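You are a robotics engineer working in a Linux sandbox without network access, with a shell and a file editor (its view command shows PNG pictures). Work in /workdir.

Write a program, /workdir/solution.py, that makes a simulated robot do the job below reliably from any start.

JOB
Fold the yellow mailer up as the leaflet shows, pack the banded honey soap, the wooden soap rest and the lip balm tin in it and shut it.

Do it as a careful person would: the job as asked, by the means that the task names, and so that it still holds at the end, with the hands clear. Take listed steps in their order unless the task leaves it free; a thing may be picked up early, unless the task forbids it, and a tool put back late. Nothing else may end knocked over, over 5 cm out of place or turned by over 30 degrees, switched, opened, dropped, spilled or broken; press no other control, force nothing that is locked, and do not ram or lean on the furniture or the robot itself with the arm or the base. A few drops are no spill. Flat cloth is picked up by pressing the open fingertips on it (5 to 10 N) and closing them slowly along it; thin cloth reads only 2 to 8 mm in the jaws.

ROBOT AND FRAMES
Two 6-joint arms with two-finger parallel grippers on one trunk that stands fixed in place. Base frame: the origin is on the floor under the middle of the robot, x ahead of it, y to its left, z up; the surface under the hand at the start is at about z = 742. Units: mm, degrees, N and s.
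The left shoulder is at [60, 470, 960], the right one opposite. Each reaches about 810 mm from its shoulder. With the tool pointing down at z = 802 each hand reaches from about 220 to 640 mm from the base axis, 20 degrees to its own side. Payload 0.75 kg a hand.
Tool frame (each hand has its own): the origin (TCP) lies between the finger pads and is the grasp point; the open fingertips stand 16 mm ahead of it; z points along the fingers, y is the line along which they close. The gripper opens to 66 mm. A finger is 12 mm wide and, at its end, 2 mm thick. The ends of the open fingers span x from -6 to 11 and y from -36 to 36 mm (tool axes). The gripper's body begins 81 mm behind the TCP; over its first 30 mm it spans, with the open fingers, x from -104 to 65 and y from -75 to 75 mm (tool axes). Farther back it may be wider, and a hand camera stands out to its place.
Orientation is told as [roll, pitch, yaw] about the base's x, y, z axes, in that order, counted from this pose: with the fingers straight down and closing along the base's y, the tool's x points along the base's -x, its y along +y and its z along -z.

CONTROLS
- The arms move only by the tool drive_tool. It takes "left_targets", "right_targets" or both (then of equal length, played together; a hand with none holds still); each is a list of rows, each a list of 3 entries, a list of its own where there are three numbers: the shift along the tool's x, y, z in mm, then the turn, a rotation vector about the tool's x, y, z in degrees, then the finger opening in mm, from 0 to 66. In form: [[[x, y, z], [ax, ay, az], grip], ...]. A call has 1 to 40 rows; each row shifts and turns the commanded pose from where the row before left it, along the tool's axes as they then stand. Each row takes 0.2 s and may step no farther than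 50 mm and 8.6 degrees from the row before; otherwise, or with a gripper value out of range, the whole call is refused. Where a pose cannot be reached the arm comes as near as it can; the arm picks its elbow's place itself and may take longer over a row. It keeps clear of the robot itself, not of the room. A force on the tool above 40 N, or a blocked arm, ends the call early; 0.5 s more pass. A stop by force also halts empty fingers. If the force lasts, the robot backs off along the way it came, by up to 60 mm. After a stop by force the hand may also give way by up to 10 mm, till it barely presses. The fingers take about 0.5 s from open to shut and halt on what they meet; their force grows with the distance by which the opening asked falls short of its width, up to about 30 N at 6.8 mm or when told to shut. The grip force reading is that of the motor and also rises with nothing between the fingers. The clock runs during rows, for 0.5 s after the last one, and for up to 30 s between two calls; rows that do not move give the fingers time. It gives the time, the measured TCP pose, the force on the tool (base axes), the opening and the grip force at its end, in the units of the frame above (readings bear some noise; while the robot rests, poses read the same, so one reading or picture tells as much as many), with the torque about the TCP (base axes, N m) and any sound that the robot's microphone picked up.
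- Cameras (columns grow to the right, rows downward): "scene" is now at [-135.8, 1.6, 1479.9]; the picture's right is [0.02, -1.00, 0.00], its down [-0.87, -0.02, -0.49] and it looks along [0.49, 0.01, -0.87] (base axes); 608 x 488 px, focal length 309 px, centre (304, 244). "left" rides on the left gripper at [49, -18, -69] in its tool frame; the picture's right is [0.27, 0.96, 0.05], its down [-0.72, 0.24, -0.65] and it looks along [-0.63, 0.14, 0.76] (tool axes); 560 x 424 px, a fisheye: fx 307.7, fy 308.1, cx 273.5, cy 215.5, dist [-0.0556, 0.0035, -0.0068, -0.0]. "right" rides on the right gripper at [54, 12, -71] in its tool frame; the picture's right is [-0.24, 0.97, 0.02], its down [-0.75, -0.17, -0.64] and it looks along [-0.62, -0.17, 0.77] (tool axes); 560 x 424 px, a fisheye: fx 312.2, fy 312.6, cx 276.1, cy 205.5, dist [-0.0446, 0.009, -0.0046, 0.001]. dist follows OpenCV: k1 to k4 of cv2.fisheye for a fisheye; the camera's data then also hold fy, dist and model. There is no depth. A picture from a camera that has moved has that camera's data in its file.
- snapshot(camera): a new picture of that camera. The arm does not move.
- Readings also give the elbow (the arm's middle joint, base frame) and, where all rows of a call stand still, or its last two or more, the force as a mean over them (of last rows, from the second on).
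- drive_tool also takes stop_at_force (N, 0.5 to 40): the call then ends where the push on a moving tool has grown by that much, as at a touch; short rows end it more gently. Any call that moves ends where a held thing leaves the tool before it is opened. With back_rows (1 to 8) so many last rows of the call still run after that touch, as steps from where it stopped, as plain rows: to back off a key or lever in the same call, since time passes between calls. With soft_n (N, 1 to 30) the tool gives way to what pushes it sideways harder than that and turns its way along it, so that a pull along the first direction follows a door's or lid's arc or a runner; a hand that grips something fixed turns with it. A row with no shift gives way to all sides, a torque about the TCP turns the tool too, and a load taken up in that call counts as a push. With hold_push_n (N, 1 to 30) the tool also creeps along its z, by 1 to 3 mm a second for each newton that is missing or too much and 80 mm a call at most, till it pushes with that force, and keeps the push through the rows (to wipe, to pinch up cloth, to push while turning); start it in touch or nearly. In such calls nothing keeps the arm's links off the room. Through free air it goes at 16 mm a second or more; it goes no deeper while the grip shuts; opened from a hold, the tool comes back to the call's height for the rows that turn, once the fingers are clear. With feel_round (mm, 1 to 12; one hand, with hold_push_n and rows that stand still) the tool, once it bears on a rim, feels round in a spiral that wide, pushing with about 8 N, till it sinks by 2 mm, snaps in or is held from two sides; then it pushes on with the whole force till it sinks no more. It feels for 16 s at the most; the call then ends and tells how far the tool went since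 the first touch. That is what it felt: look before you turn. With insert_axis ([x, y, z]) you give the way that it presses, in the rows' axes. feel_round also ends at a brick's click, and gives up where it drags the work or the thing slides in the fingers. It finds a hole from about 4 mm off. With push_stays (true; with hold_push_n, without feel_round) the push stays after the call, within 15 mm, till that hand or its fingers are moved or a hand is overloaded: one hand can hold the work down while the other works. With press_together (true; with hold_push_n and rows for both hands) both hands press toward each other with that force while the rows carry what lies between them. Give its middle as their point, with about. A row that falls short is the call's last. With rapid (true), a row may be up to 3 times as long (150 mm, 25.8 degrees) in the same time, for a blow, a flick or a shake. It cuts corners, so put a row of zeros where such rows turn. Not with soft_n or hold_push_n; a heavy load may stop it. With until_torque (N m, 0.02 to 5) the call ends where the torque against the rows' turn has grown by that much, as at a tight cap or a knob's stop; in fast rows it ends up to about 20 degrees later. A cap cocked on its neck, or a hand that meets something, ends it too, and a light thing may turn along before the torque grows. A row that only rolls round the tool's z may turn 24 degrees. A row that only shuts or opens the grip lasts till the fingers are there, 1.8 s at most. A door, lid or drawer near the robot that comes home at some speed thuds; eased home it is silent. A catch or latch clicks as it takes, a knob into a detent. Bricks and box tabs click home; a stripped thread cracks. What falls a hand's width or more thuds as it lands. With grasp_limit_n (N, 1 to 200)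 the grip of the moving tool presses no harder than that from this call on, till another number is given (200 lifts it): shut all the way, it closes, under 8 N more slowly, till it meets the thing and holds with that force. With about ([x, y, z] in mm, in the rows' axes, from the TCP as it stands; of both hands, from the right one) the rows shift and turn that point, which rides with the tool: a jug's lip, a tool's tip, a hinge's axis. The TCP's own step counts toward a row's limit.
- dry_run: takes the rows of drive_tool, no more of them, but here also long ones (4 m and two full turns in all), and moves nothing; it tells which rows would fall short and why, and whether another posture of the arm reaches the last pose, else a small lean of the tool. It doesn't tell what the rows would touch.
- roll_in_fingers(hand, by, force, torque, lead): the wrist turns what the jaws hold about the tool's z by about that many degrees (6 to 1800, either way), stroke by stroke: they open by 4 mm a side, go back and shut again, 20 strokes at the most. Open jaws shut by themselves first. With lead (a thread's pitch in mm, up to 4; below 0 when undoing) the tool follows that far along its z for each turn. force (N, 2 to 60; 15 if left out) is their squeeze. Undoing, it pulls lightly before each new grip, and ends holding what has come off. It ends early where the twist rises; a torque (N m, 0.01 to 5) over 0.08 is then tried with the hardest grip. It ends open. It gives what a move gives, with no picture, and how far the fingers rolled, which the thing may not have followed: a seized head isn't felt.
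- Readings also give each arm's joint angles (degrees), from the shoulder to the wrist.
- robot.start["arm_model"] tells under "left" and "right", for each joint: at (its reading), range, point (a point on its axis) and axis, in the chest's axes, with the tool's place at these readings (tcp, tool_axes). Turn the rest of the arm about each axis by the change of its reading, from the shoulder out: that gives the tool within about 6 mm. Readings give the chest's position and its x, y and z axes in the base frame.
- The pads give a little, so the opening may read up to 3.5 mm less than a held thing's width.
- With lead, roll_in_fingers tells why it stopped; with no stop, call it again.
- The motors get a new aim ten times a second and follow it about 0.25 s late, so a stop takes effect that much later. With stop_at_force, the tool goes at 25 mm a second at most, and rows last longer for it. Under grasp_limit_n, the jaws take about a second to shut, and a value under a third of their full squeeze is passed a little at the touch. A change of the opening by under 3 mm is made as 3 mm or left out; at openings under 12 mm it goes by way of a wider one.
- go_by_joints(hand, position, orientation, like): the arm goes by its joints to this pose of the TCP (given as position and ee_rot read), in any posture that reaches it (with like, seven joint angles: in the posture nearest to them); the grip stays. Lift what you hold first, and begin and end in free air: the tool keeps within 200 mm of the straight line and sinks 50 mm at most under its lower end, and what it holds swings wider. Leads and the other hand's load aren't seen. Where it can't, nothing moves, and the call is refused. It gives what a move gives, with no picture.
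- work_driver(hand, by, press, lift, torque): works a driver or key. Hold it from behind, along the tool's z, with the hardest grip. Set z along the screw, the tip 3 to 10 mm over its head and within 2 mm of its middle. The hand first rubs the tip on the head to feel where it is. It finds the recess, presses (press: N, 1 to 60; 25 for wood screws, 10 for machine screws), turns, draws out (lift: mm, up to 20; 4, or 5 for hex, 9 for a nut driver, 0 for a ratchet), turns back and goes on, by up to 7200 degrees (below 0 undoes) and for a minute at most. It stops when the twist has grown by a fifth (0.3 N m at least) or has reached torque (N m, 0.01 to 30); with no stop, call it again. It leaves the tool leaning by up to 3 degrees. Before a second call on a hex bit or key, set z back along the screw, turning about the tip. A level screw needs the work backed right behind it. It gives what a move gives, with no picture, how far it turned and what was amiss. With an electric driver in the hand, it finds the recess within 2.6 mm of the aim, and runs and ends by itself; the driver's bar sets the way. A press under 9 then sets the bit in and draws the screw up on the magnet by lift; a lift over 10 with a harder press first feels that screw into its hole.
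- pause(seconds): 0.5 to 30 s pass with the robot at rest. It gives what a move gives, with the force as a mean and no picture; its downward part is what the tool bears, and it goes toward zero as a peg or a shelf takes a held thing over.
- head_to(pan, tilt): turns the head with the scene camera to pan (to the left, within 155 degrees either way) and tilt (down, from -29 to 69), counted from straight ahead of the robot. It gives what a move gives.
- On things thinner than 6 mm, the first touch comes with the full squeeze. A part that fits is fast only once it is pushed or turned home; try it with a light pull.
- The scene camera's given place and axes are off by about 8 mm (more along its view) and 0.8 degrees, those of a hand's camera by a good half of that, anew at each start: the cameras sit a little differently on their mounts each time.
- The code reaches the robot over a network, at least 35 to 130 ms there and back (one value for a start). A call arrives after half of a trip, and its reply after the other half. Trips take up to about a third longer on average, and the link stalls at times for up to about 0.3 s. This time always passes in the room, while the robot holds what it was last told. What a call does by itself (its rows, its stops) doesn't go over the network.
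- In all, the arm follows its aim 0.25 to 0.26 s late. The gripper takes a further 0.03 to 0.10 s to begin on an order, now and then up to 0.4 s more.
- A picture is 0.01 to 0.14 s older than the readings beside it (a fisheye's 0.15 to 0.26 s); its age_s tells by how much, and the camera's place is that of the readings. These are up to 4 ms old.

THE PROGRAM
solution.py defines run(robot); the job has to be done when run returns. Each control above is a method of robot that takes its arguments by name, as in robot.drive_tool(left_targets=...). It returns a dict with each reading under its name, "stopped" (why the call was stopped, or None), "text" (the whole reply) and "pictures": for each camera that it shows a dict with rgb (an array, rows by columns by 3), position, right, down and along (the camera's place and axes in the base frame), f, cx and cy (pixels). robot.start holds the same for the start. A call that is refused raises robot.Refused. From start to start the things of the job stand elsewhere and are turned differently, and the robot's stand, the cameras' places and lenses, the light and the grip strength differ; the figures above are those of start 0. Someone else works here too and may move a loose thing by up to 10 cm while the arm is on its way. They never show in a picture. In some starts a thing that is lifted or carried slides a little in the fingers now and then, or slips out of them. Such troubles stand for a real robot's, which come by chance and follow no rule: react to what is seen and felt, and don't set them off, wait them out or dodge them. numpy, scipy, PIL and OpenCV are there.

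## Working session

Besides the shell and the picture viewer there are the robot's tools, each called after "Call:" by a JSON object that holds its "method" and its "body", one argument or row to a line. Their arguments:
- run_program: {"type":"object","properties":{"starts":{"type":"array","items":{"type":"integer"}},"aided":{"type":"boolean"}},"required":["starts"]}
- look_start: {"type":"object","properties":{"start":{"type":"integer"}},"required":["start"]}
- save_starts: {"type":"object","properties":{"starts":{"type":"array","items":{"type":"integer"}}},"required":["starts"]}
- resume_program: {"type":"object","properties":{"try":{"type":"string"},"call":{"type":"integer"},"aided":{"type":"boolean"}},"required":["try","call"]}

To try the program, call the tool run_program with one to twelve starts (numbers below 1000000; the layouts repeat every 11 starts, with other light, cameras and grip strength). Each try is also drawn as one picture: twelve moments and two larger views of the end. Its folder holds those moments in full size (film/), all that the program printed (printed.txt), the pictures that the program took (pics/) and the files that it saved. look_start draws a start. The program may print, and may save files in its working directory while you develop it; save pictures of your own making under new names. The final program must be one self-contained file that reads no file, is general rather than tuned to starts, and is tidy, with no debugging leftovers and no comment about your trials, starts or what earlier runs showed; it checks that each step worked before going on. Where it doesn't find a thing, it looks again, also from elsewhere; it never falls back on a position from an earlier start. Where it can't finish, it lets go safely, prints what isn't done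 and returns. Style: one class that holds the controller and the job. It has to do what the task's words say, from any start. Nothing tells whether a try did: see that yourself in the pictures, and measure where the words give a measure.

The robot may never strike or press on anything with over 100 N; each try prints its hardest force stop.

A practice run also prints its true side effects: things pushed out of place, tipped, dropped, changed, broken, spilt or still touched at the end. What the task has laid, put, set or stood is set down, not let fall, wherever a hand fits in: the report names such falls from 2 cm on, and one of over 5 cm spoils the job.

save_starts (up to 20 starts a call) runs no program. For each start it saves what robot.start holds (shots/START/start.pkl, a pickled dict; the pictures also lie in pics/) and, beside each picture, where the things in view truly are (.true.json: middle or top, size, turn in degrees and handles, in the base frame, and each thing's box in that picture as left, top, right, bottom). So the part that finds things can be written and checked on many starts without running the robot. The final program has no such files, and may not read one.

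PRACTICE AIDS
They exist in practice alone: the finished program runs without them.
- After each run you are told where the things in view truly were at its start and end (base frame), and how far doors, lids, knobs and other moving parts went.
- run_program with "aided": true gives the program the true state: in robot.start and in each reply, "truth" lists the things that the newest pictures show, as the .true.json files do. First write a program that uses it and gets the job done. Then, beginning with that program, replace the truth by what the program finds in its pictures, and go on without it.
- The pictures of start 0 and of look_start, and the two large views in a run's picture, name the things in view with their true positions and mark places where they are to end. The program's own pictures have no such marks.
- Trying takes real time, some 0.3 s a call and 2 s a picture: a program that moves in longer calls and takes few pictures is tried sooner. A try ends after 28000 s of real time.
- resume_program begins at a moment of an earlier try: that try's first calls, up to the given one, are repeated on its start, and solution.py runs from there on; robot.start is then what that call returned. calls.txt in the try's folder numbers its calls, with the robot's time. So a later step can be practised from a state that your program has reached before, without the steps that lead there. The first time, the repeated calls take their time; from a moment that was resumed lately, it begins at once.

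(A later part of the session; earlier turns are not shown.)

View /workdir/view/m.png

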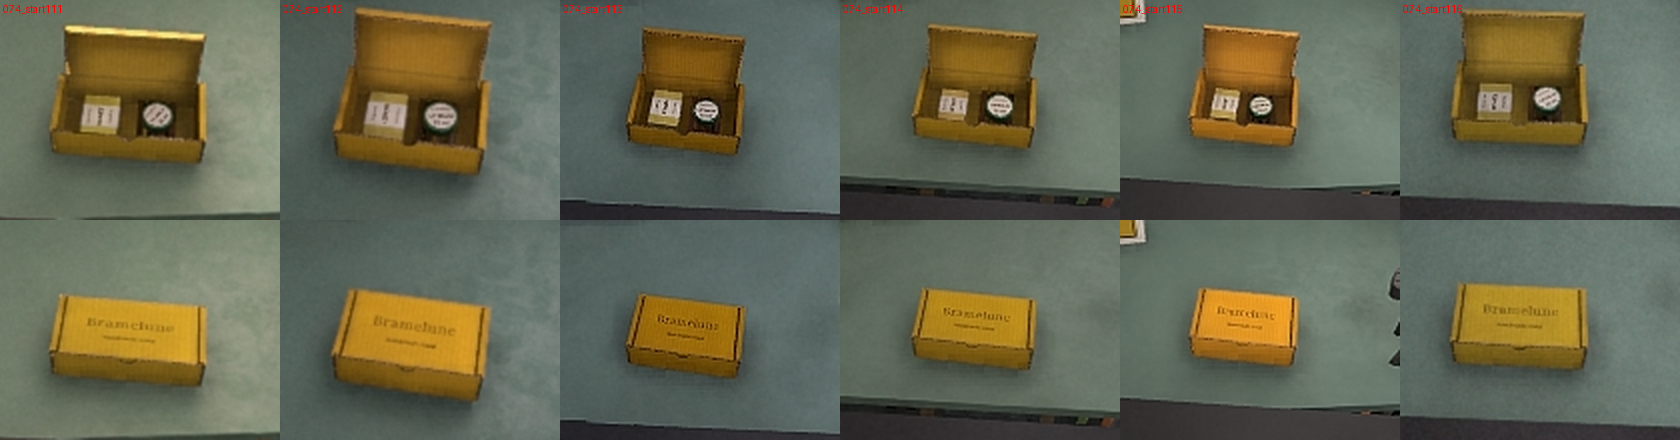

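```bash
cd /workdir; grep -n -i "stop" runs/074_start112/calls.txt | head; sed -n 1,60p runs/074_start112/calls.txt | cut -c1-200
```

```text
1 3.8 s drive_tool
2 5.0 s head_to
3 6.2 s pause
4 6.3 s snapshot
5 11.4 s drive_tool
6 12.2 s drive_tool
7 13.1 s drive_tool
8 13.9 s drive_tool
9 14.8 s drive_tool
10 15.6 s drive_tool
11 16.4 s drive_tool
12 17.3 s drive_tool
13 18.1 s drive_tool
14 19.0 s drive_tool
15 21.4 s drive_tool
16 26.7 s drive_tool
17 27.9 s head_to
18 29.0 s pause
19 29.2 s snapshot
20 32.3 s drive_tool
21 32.4 s snapshot
22 39.1 s drive_tool
23 39.2 s snapshot
24 43.9 s drive_tool
25 44.0 s snapshot
26 50.7 s drive_tool
27 50.8 s snapshot
28 54.5 s drive_tool
29 54.6 s snapshot
30 59.2 s drive_tool
31 59.4 s snapshot
32 66.8 s drive_tool
33 66.9 s snapshot
34 69.1 s drive_tool
35 71.8 s drive_tool
36 71.9 s snapshot
37 78.3 s drive_tool
38 78.5 s snapshot
39 82.9 s drive_tool
40 83.0 s snapshot
41 89.8 s drive_tool
42 90.0 s snapshot
43 94.0 s drive_tool
44 94.2 s snapshot
45 98.8 s drive_tool
46 99.1 s snapshot
47 106.3 s drive_tool
48 106.4 s snapshot
49 108.7 s drive_tool
50 108.8 s snapshot
51 110.8 s drive_tool
52 110.9 s snapshot
53 112.0 s drive_tool
54 112.1 s snapshot
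55 113.4 s drive_tool
56 113.6 s snapshot
57 116.7 s drive_tool
58 116.8 s snapshot
59 117.0 s snapshot
60 117.1 s snapshot
```

```bash
cd /workdir && sed -n 1,520p solution.py
```

```text
"""Folds a roll-end mailer from its flat blank, packs three things in it and shuts it."""
import re
from contextlib import suppress
from functools import partial

import cv2
import numpy as np
from scipy.ndimage import map_coordinates
from scipy.optimize import least_squares
from scipy.spatial import cKDTree

HANDS = ("left", "right")
SIDE = {"left": 1.0, "right": -1.0}
OTHER = {"left": "right", "right": "left"}
TOOL_DOWN = np.diag([-1.0, 1.0, -1.0])
UP = np.array([0.0, 0.0, 1.0])

# The arm, in mm: shoulder, upper arm, forearm, wrist to TCP, and the fingertips in the tool frame.
SHOULDER = np.array([60.0, 470.0, 960.0])
UPPER_ARM = np.array([59.55, 0.0, 300.0])
FOREARM = 300.0
HAND = 199.7
TIP = np.array([2.5, 0.0, 16.0])
JOINT_LOW = np.array([-175.0, -104.0, 2.0, -175.0, -105.0, -175.0])
JOINT_HIGH = np.array([175.0, 71.0, 178.0, 175.0, 126.0, 175.0])

JOINT_SLACK = np.array([0.08, 0.78, 0.42, 0.3, 0.3, 0.25])  # degrees that friction holds each joint back
JOINT_SPRING = np.array([1.1, 4.0, 3.7, 1.3, 1.8, 0.2])  # N m per degree

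# The usual length, width and height of the things to pack, and the mat's colour.
SOAP, REST, TIN = "banded honey soap", "wooden soap rest", "lip balm tin"
THINGS = {SOAP: (74.0, 52.0, 21.5), REST: (84.0, 55.0, 17.0), TIN: (47.5, 47.5, 18.0)}
MAT = np.array([85.0, 112.0, 100.0])

TRIES = 4  # of each step
GAZES = ((3, 55), (25, 55), (-20, 55), (3, 40))  # the head's pan and tilt

CARD = 3.0
SIDE_CREASES = (" outer wall", " wall top", " inner wall")
CREASES = ("front wall", "back wall", "lid", "tuck flap") + tuple(
    f"{side} {part}" for side in HANDS
    for part in ("front ear", "back ear", "outer wall", "wall top", "inner wall", "lid wing"))


def cos(degrees):
    return np.cos(np.radians(degrees))


def sin(degrees):
    return np.sin(np.radians(degrees))


def turn(axis, degrees):
    """Rotation matrix about the x (0), y (1) or z (2) axis."""
    c, s = cos(degrees), sin(degrees)
    i, j = (axis + 1) % 3, (axis + 2) % 3
    m = np.eye(3)
    m[i, i], m[i, j], m[j, i], m[j, j] = c, -s, s, c
    return m


def from_rotvec(degrees):
    return cv2.Rodrigues(np.radians(np.asarray(degrees, float)))[0]


def to_rotvec(matrix):
    axis = np.array([matrix[2, 1] - matrix[1, 2], matrix[0, 2] - matrix[2, 0], matrix[1, 0] - matrix[0, 1]]) / 2
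    sine, cosine = np.linalg.norm(axis), (np.trace(matrix) - 1) / 2
    if cosine < -0.99:
        return np.degrees(cv2.Rodrigues(np.ascontiguousarray(matrix))[0].ravel())
    return np.degrees(axis * (np.arctan2(sine, cosine) / sine if sine > 1e-12 else 1.0))


def unit(v):
    v = np.asarray(v, float)
    return v / (np.linalg.norm(v, axis=-1, keepdims=True) + 1e-12)


def damped(errors, scale):
    """Errors for a fit, with those well over the scale counting for little."""
    return np.sign(errors) * scale * np.sqrt(np.log1p((errors / scale) ** 2))


class Unfinished(Exception):
    """A step of the job could not be done."""


class Hindered(Unfinished):
    """A move was cut short; the step may be tried again."""


class MailerJob:
    """The controller of the two arms and the job that they do."""

    def __init__(self, robot):
        self.robot = robot
        self.reading = robot.start
        self.zero = {h: np.zeros(6) for h in HANDS}
        self.mount = {c: np.zeros(6) for c in HANDS + ("scene",)}
        self.command = {h: self.read_joints(h) for h in HANDS}
        self.aim = {h: self.read_joints(h) for h in HANDS}
        self.sag = {h: np.array([0.0, -0.6, 0.2, 0.0, 0.0, 0.0]) for h in HANDS}
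        self.drag = {h: np.zeros(6) for h in HANDS}
        self.push = {h: np.zeros(3) for h in HANDS}
        self.grip = {h: 66.0 for h in HANDS}
        self.origin = np.array([350.0, 0.0, 742.0])
        self.yaw = 0.0
        self.home = np.array([380.0, 0.0])
        self.size = np.array([200.0, 108.0, 57.0])
        self.folds = dict.fromkeys(CREASES, 0.0)
        self.touches = []
        self.clicks = 0
        self.loose = set()
        self.agreed = 0.0
        self.model = self.make_model()
        self.gaze = GAZES[0]
        self.packed = {}

    # ------------------------------------------------------------------ kinematics

    @staticmethod
    def forward(hand, q):
        """TCP position and tool axes at these joint angles."""
        upper = turn(2, q[0]) @ turn(1, q[1])
        fore = upper @ turn(1, q[2])
        axes = fore @ turn(2, q[3]) @ turn(1, q[4]) @ turn(2, q[5])
        return SHOULDER * [1, SIDE[hand], 1] + upper @ UPPER_ARM + fore[:, 2] * FOREARM + axes[:, 2] * HAND, axes

    @staticmethod
    def inverse(hand, position, axes, near):
        """Joint angles of a TCP pose, elbow up and the wrist nearest to the posture given."""
        w = position - axes[:, 2] * HAND - SHOULDER * [1, SIDE[hand], 1]
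        upper, span = np.linalg.norm(UPPER_ARM), np.linalg.norm(w)
        crank = np.arctan2(UPPER_ARM[0], UPPER_ARM[2])
        bend = np.arccos(np.clip((span ** 2 - upper ** 2 - FOREARM ** 2) / (2 * upper * FOREARM), -1, 1))
        lean = np.arctan2(np.hypot(w[0], w[1]), w[2]) - np.arctan2(FOREARM * np.sin(bend), upper + FOREARM * np.cos(bend))
        arm = np.degrees([np.arctan2(w[1], w[0]), lean - crank, bend + crank])
        m = (turn(2, arm[0]) @ turn(1, arm[1] + arm[2])).T @ axes
        wrist = np.degrees([np.arctan2(m[1, 2], m[0, 2]), np.arccos(np.clip(m[2, 2], -1, 1)), np.arctan2(m[2, 1], -m[2, 0])])
        flipped = (wrist * [1, -1, 1] + [360, 180, 360]) % 360 - 180
        return np.r_[arm, min((wrist, flipped), key=lambda c: np.abs(c - near[3:]).sum())]

    def read_pose(self, hand):
        roll, pitch, yaw = self.reading[hand + "_ee_rot"]
        return np.array(self.reading[hand + "_position"]), turn(2, yaw) @ turn(1, pitch) @ turn(0, roll) @ TOOL_DOWN

    def read_joints(self, hand):
        """The motors' joint angles, with the same sense of turning for both arms."""
        told = np.delete(self.reading[hand + "_joint angles"], 2) * np.where([1, 0, 0, 1, 0, 1], -SIDE[hand], 1)
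        return self.inverse(hand, *self.read_pose(hand), told)

    def tip(self, hand):
        """Where the middle of the fingertips truly is, and the true tool axes."""
        position, axes = self.forward(hand, self.read_joints(hand) + self.zero[hand])
        return position + axes @ TIP, axes

    def lowest(self, hand, q):
        """True height of the lowest corner of the shut fingertips at these motor angles."""
        position, axes = self.forward(hand, q + self.zero[hand])
        return (position + axes @ TIP)[2] - np.abs(axes[2, :2]) @ [5.0, 1.5]

    def jacobian(self, hand, q):
        """Motion of the fingertips in mm per radian of each joint."""
        def tips(angles):
            position, axes = self.forward(hand, angles)
            return position + axes @ TIP
        return np.degrees([(tips(q + step) - tips(q)) / 0.01 for step in 0.01 * np.eye(6)]).T

    def joints_for(self, hand, tip, axes, near=None):
        """Motor angles that truly bring the fingertips to this pose."""
        near = np.array([0, 0, 0, 0, 60.0, 0]) if near is None else near
        return self.inverse(hand, tip - axes @ TIP, axes, near) - self.zero[hand]

    def aimed(self, hand):
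        position, axes = self.forward(hand, self.aim[hand] + self.zero[hand])
        return position + axes @ TIP, axes

    def stretch(self, hand, tip, axes):
        """Distance from the shoulder to the wrist at this pose."""
        return np.linalg.norm(tip - axes @ TIP - axes[:, 2] * HAND - SHOULDER * [1, SIDE[hand], 1])

    # ------------------------------------------------------------------ motion

    def send(self, plans, **options):
        """Plays motor angles and openings, row by row."""
        plans = {hand: self.short_rows(hand, plan) for hand, plan in plans.items()}
        first, count = 0, max(len(plan) for plan in plans.values())
        while first < count:
            targets = {}
            for hand, plan in plans.items():
                position, axes = self.forward(hand, self.command[hand])
                rows = []
                for k in range(first, min(first + 40, count)):
                    self.command[hand], self.grip[hand] = plan[min(k, len(plan) - 1)]
                    to, to_axes = self.forward(hand, self.command[hand])
                    rows.append([(axes.T @ (to - position)).tolist(), to_rotvec(axes.T @ to_axes).tolist(), float(self.grip[hand])])
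                    position, axes = to, to_axes
                targets[hand + "_targets"] = rows
            self.reading = self.robot.drive_tool(**targets, **options)
            self.clicks += self.reading["text"].count("click")
            first += 40
            if self.reading["stopped"] or "out of reach" in self.reading["text"]:
                idle = {hand: [(self.command[hand], self.grip[hand])] for hand in HANDS if hand not in plans}
                self.command = {hand: self.read_joints(hand) for hand in HANDS}
                harmless = re.search(r"row (\d+).*held thing left", self.reading["text"])
                if not harmless:
                    self.aim, self.push = dict(self.command), {hand: np.zeros(3) for hand in HANDS}
                    raise Hindered("a hand was stopped on its way")
                if idle:
                    self.send(idle)
                first += int(harmless.group(1)) - 41
                return self.send({hand: plan[min(first, len(plan) - 1):] for hand, plan in plans.items()}, **options)

    def short_rows(self, hand, plan):
        """The plan, with rows put in where one would step too far."""
        rows, last = [], self.command[hand]
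        for q, grip in plan:
            (position, axes), (to, to_axes) = self.forward(hand, last), self.forward(hand, q)
            parts = int(max(np.linalg.norm(to - position) / 44, np.linalg.norm(to_rotvec(axes.T @ to_axes)) / 7)) + 1
            rows += [(last + (q - last) * (k + 1) / parts, grip) for k in range(parts)]
            last = q
        return rows

    def within_reach(self, hand, tip, axes):
        """These tool axes, with the wrist leant toward the arm as far as the arm's length calls for."""
        away = unit(tip - SHOULDER * [1, SIDE[hand], 1] - 250 * UP)
        while axes[:, 2] @ away < 0.99 and (self.stretch(hand, tip, axes) > 588 or self.joints_for(hand, tip, axes)[1] > 66):
            axes = from_rotvec(0.4 * unit(np.cross(axes[:, 2], away))) @ axes
        return axes

    def motor_aim(self, hand):
        """What to ask of the motors so that the soft joints come to the aim and push as wanted."""
        q = self.aim[hand] + self.sag[hand] + JOINT_SLACK * self.drag[hand]
        if self.push[hand].any():
            q = q + self.jacobian(hand, self.aim[hand]).T @ self.push[hand] / 1000 / JOINT_SPRING
        return np.clip(q, JOINT_LOW, JOINT_HIGH)

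    def plan(self, hand, stations, step):
        """Rows through the stations: dicts with any of tip, axes, grip, push, step and wait."""
        rows, grip = [], self.grip[hand]
        for station in stations:
            start, (tip, axes), push = self.aim[hand], self.aimed(hand), self.push[hand]
            to = station.get("tip", tip)
            to_axes = self.within_reach(hand, to, station.get("axes", axes))
            to_push = np.asarray(station.get("push", np.zeros(3) if "tip" in station else push), float)
            grip = station.get("grip", grip)
            swing = to_rotvec(axes.T @ to_axes)
            end = self.joints_for(hand, to, to_axes, start * [1, 1, 1, 0, 0, 0.5] + [0, 0, 0, 0, 60, 0])
            wide = np.linalg.norm(swing) > 40 or np.abs(end - start)[3:].max() > 60
            turning = np.abs(end - start)[3:].sum() * 0.7 + np.abs(end - start)[:3].max() * 0.5 if wide else 0
            turning = max(turning, np.linalg.norm(swing))
            count = int(max(1, np.ceil(np.linalg.norm(to - tip) / station.get("step", step)), np.ceil(turning / 6)))
            for share in np.arange(1, count + 1) / count:
                if wide:
                    near = start + share * (end - start)
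                    now = self.forward(hand, near + self.zero[hand])[1]
                else:
                    near, now = self.aim[hand], axes @ from_rotvec(share * swing)
                point = tip + share * (to - tip)
                q = self.joints_for(hand, point, self.within_reach(hand, point, now), near)
                self.drag[hand] = np.clip(self.drag[hand] + (q - self.aim[hand]) / 0.12, -1, 1)
                self.aim[hand], self.push[hand] = q, push + share * (to_push - push)
                rows.append((self.motor_aim(hand), grip))
            rows += [rows[-1]] * station.get("wait", 0)
        return rows

    def move_both(self, stations, step=30.0, free=False, **options):
        """Takes each hand through its stations. After a move in free air the joints' sag is learnt."""
        self.send({hand: self.plan(hand, path, step) for hand, path in stations.items()}, **options)
        if free:
            for hand in stations:
                self.sag[hand] = self.sag[hand] + 0.6 * np.clip(self.aim[hand] - self.read_joints(hand), -0.8, 0.8)

    def move(self, hand, *stations, step=30.0, free=False, **options):
        self.move_both({hand: stations}, step, free, **options)

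    def dwell(self, seconds):
        self.reading = self.robot.pause(seconds=seconds)

    def miss(self, hand):
        return self.tip(hand)[0] - self.aimed(hand)[0]

    def settle(self, hand, within=1.5):
        """Corrects the hand in free air until it is where it was sent."""
        for _ in range(3):
            if np.linalg.norm(self.miss(hand)) < within:
                break
            error = self.aim[hand] - self.read_joints(hand)
            self.drag[hand] = np.where(np.abs(error) > 0.07, np.sign(error), self.drag[hand] * 0.5)
            self.send({hand: [(self.motor_aim(hand), self.grip[hand])]})
            self.sag[hand] = self.sag[hand] + 0.6 * np.clip(self.aim[hand] - self.read_joints(hand), -0.8, 0.8)

    @staticmethod
    def attitude(hand, ahead, inward, spin, back=0.0):
        """Tool axes: turned by spin about the vertical, the tips swung ahead and inward, then all tilted back.

        The angles are those of the left hand; the right hand gets their mirror image."""
        side = SIDE[hand]
        return turn(1, back) @ from_rotvec([-inward * side, -ahead, 0]) @ turn(2, spin * side) @ TOOL_DOWN

    def in_room(self, point):
        """From the mailer's frame (to its back, to its left, up; from the table under its middle) to the base frame."""
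        return self.origin + np.asarray(point, float) @ turn(2, self.yaw).T

    def in_mailer(self, point):
        return (point - self.origin) @ turn(2, self.yaw)

    def at(self, hand, point, attitude, jaw=0.0, push=(0, 0, 0), **more):
        """A station in the mailer's frame, mirrored for the right hand.

        jaw picks the point between the fingertips that is meant, in mm along their line of closing."""
        mirror = np.array([1, SIDE[hand], 1])
        axes = turn(2, self.yaw) @ self.attitude(hand, *attitude)
        point = self.in_room(mirror * point)
        axes = self.within_reach(hand, point - axes[:, 1] * jaw * SIDE[hand], axes)
        tip = point - axes[:, 1] * jaw * SIDE[hand]
        return dict(tip=tip, axes=axes, push=turn(2, self.yaw) @ (mirror * push), **more)

    def parked(self, hand):
        return dict(tip=np.array([290.0, 370.0 * SIDE[hand], 1030.0]), axes=self.attitude(hand, 0, 0, -45))

    def lookout(self, hand, height=165.0):
        """The hand's place at its own side, from which its camera sees the mailer."""
        tip = np.array([335.0, 265 * SIDE[hand] + 0.8 * self.origin[1], self.origin[2] + height])
        return dict(tip=tip, axes=self.attitude(hand, 5, 25, -75))

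    def aside(self, *hands):
        """Lifts hands over the work and takes them to their lookouts."""
        paths = {h: [dict(tip=self.aimed(h)[0] + 30 * UP), self.lookout(h), dict(grip=66, wait=2)] for h in hands}
        self.move_both(paths, step=40, free=True)

    def park(self):
        self.move_both({h: [dict(tip=np.r_[self.aimed(h)[0][:2], 1030.0]), self.parked(h)] for h in HANDS}, step=40, free=True)

    def go_by_joints(self, hand, tip, axes):
        q = self.joints_for(hand, tip, axes)
        position, axes = self.forward(hand, q)
        m = axes @ TOOL_DOWN
        angles = np.degrees([np.arctan2(m[2, 1], m[2, 2]), -np.arcsin(m[2, 0]), np.arctan2(m[1, 0], m[0, 0])])
        like = np.insert(q * np.where([1, 0, 0, 1, 0, 1], -SIDE[hand], 1), 2, 0)
        self.reading = self.robot.go_by_joints(hand=hand, position=position.tolist(), orientation=angles.tolist(), like=like.tolist())
        self.command[hand] = self.aim[hand] = self.read_joints(hand)

    def back_off(self):
        """After a move was cut short: lets go of the card and brings both hands to their lookouts in their usual posture."""
        for hand in HANDS:
            with suppress(Hindered):
                self.move(hand, dict(tip=self.tip(hand)[0], grip=max(self.grip[hand], 24), wait=2))
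        for hand in sorted(HANDS, key=lambda h: -self.tip(h)[0][2]):
            lookout = self.lookout(hand)
            above = self.tip(hand)[0] + (8, 0, 100)
            for tip in (above, np.r_[lookout["tip"][:2], max(above[2], lookout["tip"][2] + 50)]):
                with suppress(Hindered):
                    self.move(hand, dict(tip=tip), step=12)
            with suppress(self.robot.Refused):
                self.go_by_joints(hand, lookout["tip"] + 50 * UP, lookout["axes"])

    # ------------------------------------------------------------------ the mailer's shape

    @staticmethod
    def cut(size):
        """The measures of the blank that follow from the mailer's length, width and height."""
        length, width, height = size
        return dict(a=width / 2, b=length / 2, h=height, ear=0.44 * width + 2, lid=width - 4, lid_b=length / 2 - 12.4,
                    wing=0.86 * height, tuck=0.9 * height, tuck_b=length / 2 - 16, top=7.0, inner=height - 2.7)

    def pattern(self):
        """Each panel of the flat blank: its parent, a point of its crease, the way out from there, its corners."""
        c = self.cut(self.size)
        a, b, h, ear, lid, lid_b, wing, tuck_b = (c[k] for k in ("a", "b", "h", "ear", "lid", "lid_b", "wing", "tuck_b"))
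        wall, top = a + h, b + h + c["top"]
        end = wall + lid + c["tuck"]

        def whole(half, mirror):
            return np.vstack([half, np.array(half[::-1]) * mirror])
        panels = {
            "base": (None, (0, 0), (1, 0), whole([(-a, b), (a, b)], (1, -1))),
            "front wall": ("base", (-a, 0), (-1, 0), whole([(-wall, b - 3), (-a, b - 3)], (1, -1))),
            "back wall": ("base", (a, 0), (1, 0), whole([(a, b - 3), (wall, b - 3)], (1, -1))),
            "lid": ("back wall", (wall, 0), (1, 0), whole([(wall, lid_b), (wall + lid, lid_b)], (1, -1))),
            "tuck flap": ("lid", (wall + lid, 0), (1, 0), whole(
                [(wall + lid, tuck_b), (end - 20, tuck_b), (end - 6, tuck_b - 6), (end, tuck_b - 20)], (1, -1)))}
        back_ear = np.array([(a + 2.5, 0), (a + 2.5, ear - 4), (a + 6, ear), (a + 0.68 * h, ear),
                             (wall - 3.5, ear / 2), (wall - 1.7, 0)]) + (0, b - 3)
        sided = {
            "front ear": ("front wall", b - 3, back_ear * (-1, 1)),
            "back ear": ("back wall", b - 3, back_ear),
            "outer wall": ("base", b, whole([(a + 1.4, b), (a + 1.4, b + h)], (-1, 1))),
            "wall top": ("{} outer wall", b + h, whole([(a - 2.5, b + h), (a - 2.5, top)], (-1, 1))),
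            "inner wall": ("{} wall top", top, whole([(a - 2.5, top), (a - 5.3, top + c["inner"])], (-1, 1))),
            "lid wing": ("lid", lid_b, np.array([(2, 0), (7, 0.36 * wing), (0.17 * lid, 0.6 * wing), (0.45 * lid, wing),
                                                 (0.79 * lid, wing), (lid - 6.4, 0)]) + (wall, lid_b))}
        for side, sign in SIDE.items():
            for part, (parent, crease, corners) in sided.items():
                panels[f"{side} {part}"] = parent.format(side), (0, sign * crease), (0, sign), corners * (1, sign)
        return panels

    def make_model(self):
        """Points round each panel of the blank, with the edge's direction and outward normal, and the panels' bounds."""
        pattern, rows = self.pattern(), []
        bounds = np.zeros((len(pattern), 8, 3))
        for panel, (_, _, _, corners) in enumerate(pattern.values()):
            for k, (start, end) in enumerate(zip(corners, np.roll(corners, -1, 0))):
                along, length = unit(end - start), np.linalg.norm(end - start)
                out = along[::-1] * (1, -1)
                out *= np.sign(out @ (start - corners.mean(0)))
                bounds[panel, k] = *out, -out @ start
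                count = int(length / 11) + 1
                rows += [(panel, share and length / count, *(start + share * (end - start)), *along, *out)
                         for share in np.r_[0, (np.arange(count) + 0.5) / count]]
        rows = np.array(rows)
        return dict(pattern=pattern, bounds=bounds, panel=rows[:, 0].astype(int), length=rows[:, 1], flat=rows[:, 2:].reshape(-1, 3, 2))

    def state(self):
        return np.r_[self.origin[:2], self.yaw, [self.folds[name] for name in CREASES]]

    def adopt(self, state):
        self.origin, self.yaw, self.folds = np.r_[state[:2], self.origin[2]], state[2], dict(zip(CREASES, state[3:]))

    def frames(self, state):
        """Each panel's axes and shift in the base frame. state holds x, y, yaw and the creases' angles."""
        folds = dict(zip(CREASES, state[3:]), base=0.0)
        frames = {None: (turn(2, state[2]), np.r_[state[:2], self.origin[2] + CARD / 2])}
        for name, (parent, point, out, _) in self.model["pattern"].items():
            axes, shift = frames[parent]
            swung = axes @ (turn(1, -out[0] * folds[name]) if out[0] else turn(0, out[1] * folds[name]))
            frames[name] = swung, shift + (axes - swung)[:, :2] @ point
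        del frames[None]
        return [np.array(part) for part in zip(*frames.values())]

    def outline(self, frames):
        """The model's points, the edges' directions and outward normals and the panels' normals, in the base frame."""
        axes, shift = (part[self.model["panel"]] for part in frames)
        points, along, out = np.einsum("nij,nkj->kni", axes[:, :, :2], self.model["flat"])
        return points + shift, along, out, axes[:, :, 2]

    def first_hit(self, frames, eye, rays):
        """How far each ray runs before it meets a panel."""
        axes, shift = frames
        start, way = np.einsum("pi,pij->pj", eye - shift, axes), rays @ axes
        far = -start[:, 2:] / (way[..., 2] + 1e-9)
        spots = start[:, None, :2] + far[..., None] * way[..., :2]
        bounds = self.model["bounds"]
        inside = (spots @ bounds[..., :2].transpose(0, 2, 1) + bounds[:, None, :, 2] < 1).all(2)
        return np.where(inside & (far > 0), far, np.inf).min(0)

    # ------------------------------------------------------------------ cameras

    def look(self, camera):
        """A new picture, with the arms' angles and with how yellow each pixel is."""
        return self.prepare(camera, self.robot.snapshot(camera=camera)["pictures"][camera])

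    def prepare(self, camera, picture):
        view = dict(picture, camera=camera, joints={h: self.read_joints(h) for h in HANDS})
        left, _, right = np.linalg.svd(np.stack([view["right"], view["down"], view["along"]], 1))
        place, axes = np.array(view["position"], float), left @ right
        if camera != "scene":
            position, tool = self.read_pose(camera)
            place, axes = tool.T @ (place - position), tool.T @ axes
        view["seat"] = place, axes
        view["colour"] = colour = self.balanced(view)
        red, green, blue = cv2.split(cv2.GaussianBlur(colour, (0, 0), 1.0))
        view["yellow"] = colour[..., 0] - colour[..., 2]
        view["card"] = (red - blue > 0.22 * (red + blue + 20)) & (green - blue > 0.4 * (red - blue))
        view["mat"] = (green > 1.12 * red) & (green > 0.45 * MAT[1]) & ~view["card"]
        view["clear"] = view["mat"] | ((green > 0.8 * MAT[1]) & ~view["card"])
        view["shade"] = np.log(np.maximum(cv2.GaussianBlur(colour[..., 0] + view["yellow"], (0, 0), 0.6), 0) + 20)
        return view

    def balanced(self, view):
        """The picture with the camera's brightness and colour cast taken out, going by the table's mat."""
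        x, y = np.meshgrid(np.arange(220, 620, 8.0), np.arange(-420, 560, 8.0))
        pixels = self.project(view, np.stack([x, y, np.full_like(x, self.origin[2])], -1))
        table = cv2.remap(view["rgb"], pixels.astype(np.float32), None, cv2.INTER_LINEAR).reshape(-1, 3).astype(float)
        table = table[(table[:, 2] > 0.62 * table[:, :2].max(1)) & (table[:, 1] > 25)]
        if len(table) < 50:
            return view["rgb"].astype(np.float32)
        mat = np.median(table[table[:, 1] >= 0.62 * np.percentile(table[:, 1], 80)], 0)
        return (view["rgb"] * (MAT / np.maximum(mat, 1))).astype(np.float32)

    def camera_pose(self, view):
        camera = view["camera"]
        place = view["seat"][0] + self.mount[camera][:3]
        axes = from_rotvec(self.mount[camera][3:]) @ view["seat"][1]
        if camera == "scene":
            return place, axes
        position, tool = self.forward(camera, view["joints"][camera] + self.zero[camera])
        return position + tool @ place, tool @ axes

    def project(self, view, points, pose=None):
        place, axes = pose or self.camera_pose(view)
        p = (points - place) @ axes
        if "dist" in view:
            radius = np.hypot(p[..., 0], p[..., 1]) + 1e-9
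            angle = np.minimum(np.arctan2(radius, p[..., 2]), 1.4)
            scale = angle * np.polyval(np.r_[view["dist"][::-1], 1], angle ** 2) / radius
        else:
            scale = 1 / np.maximum(p[..., 2], 1)
        return np.stack([view["cx"] + view["f"] * scale * p[..., 0],
                         view["cy"] + view.get("fy", view["f"]) * scale * p[..., 1]], -1)

    @staticmethod
    def sample(image, pixels, outside=0.0):
        return map_coordinates(np.asarray(image, np.float32), [pixels[..., 1], pixels[..., 0]], order=1, cval=outside)

    # ------------------------------------------------------------------ the flat blank

    def rim(self, size):
        """Points along the straight stretches of the flat blank's outline, and their outward normals."""
        c = self.cut(size)
        a, b, h = c["a"], c["b"], c["h"]
        wall, ear, wing = a + h, b - 3 + c["ear"], c["lid_b"] + c["wing"]
        lid, inner = wall + c["lid"], b + h + c["top"] + c["inner"]
        tuck = lid + c["tuck"]
        stretches = [
            (-wall, 14, -wall, b - 8, 12), (1.7 - wall, b - 3, 3.3 - wall, ear - 29, 3),
            (4.3 - wall, ear - 26, 17 - wall, ear - 2, 3), (20 - wall, ear, -a - 9, ear, 5),
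            (2.6 - a, b + h + 4, 5.2 - a, inner - 3, 8), (-0.3 * a, inner, 0.3 * a, inner, 6),
            (a - 5.2, inner - 3, a - 2.6, b + h + 4, 8), (a + 9, ear, wall - 20, ear, 5),
            (wall - 17, ear - 2, wall - 4.3, ear - 26, 3), (wall + 0.92 * a, wing, lid - 27, wing, 5),
```

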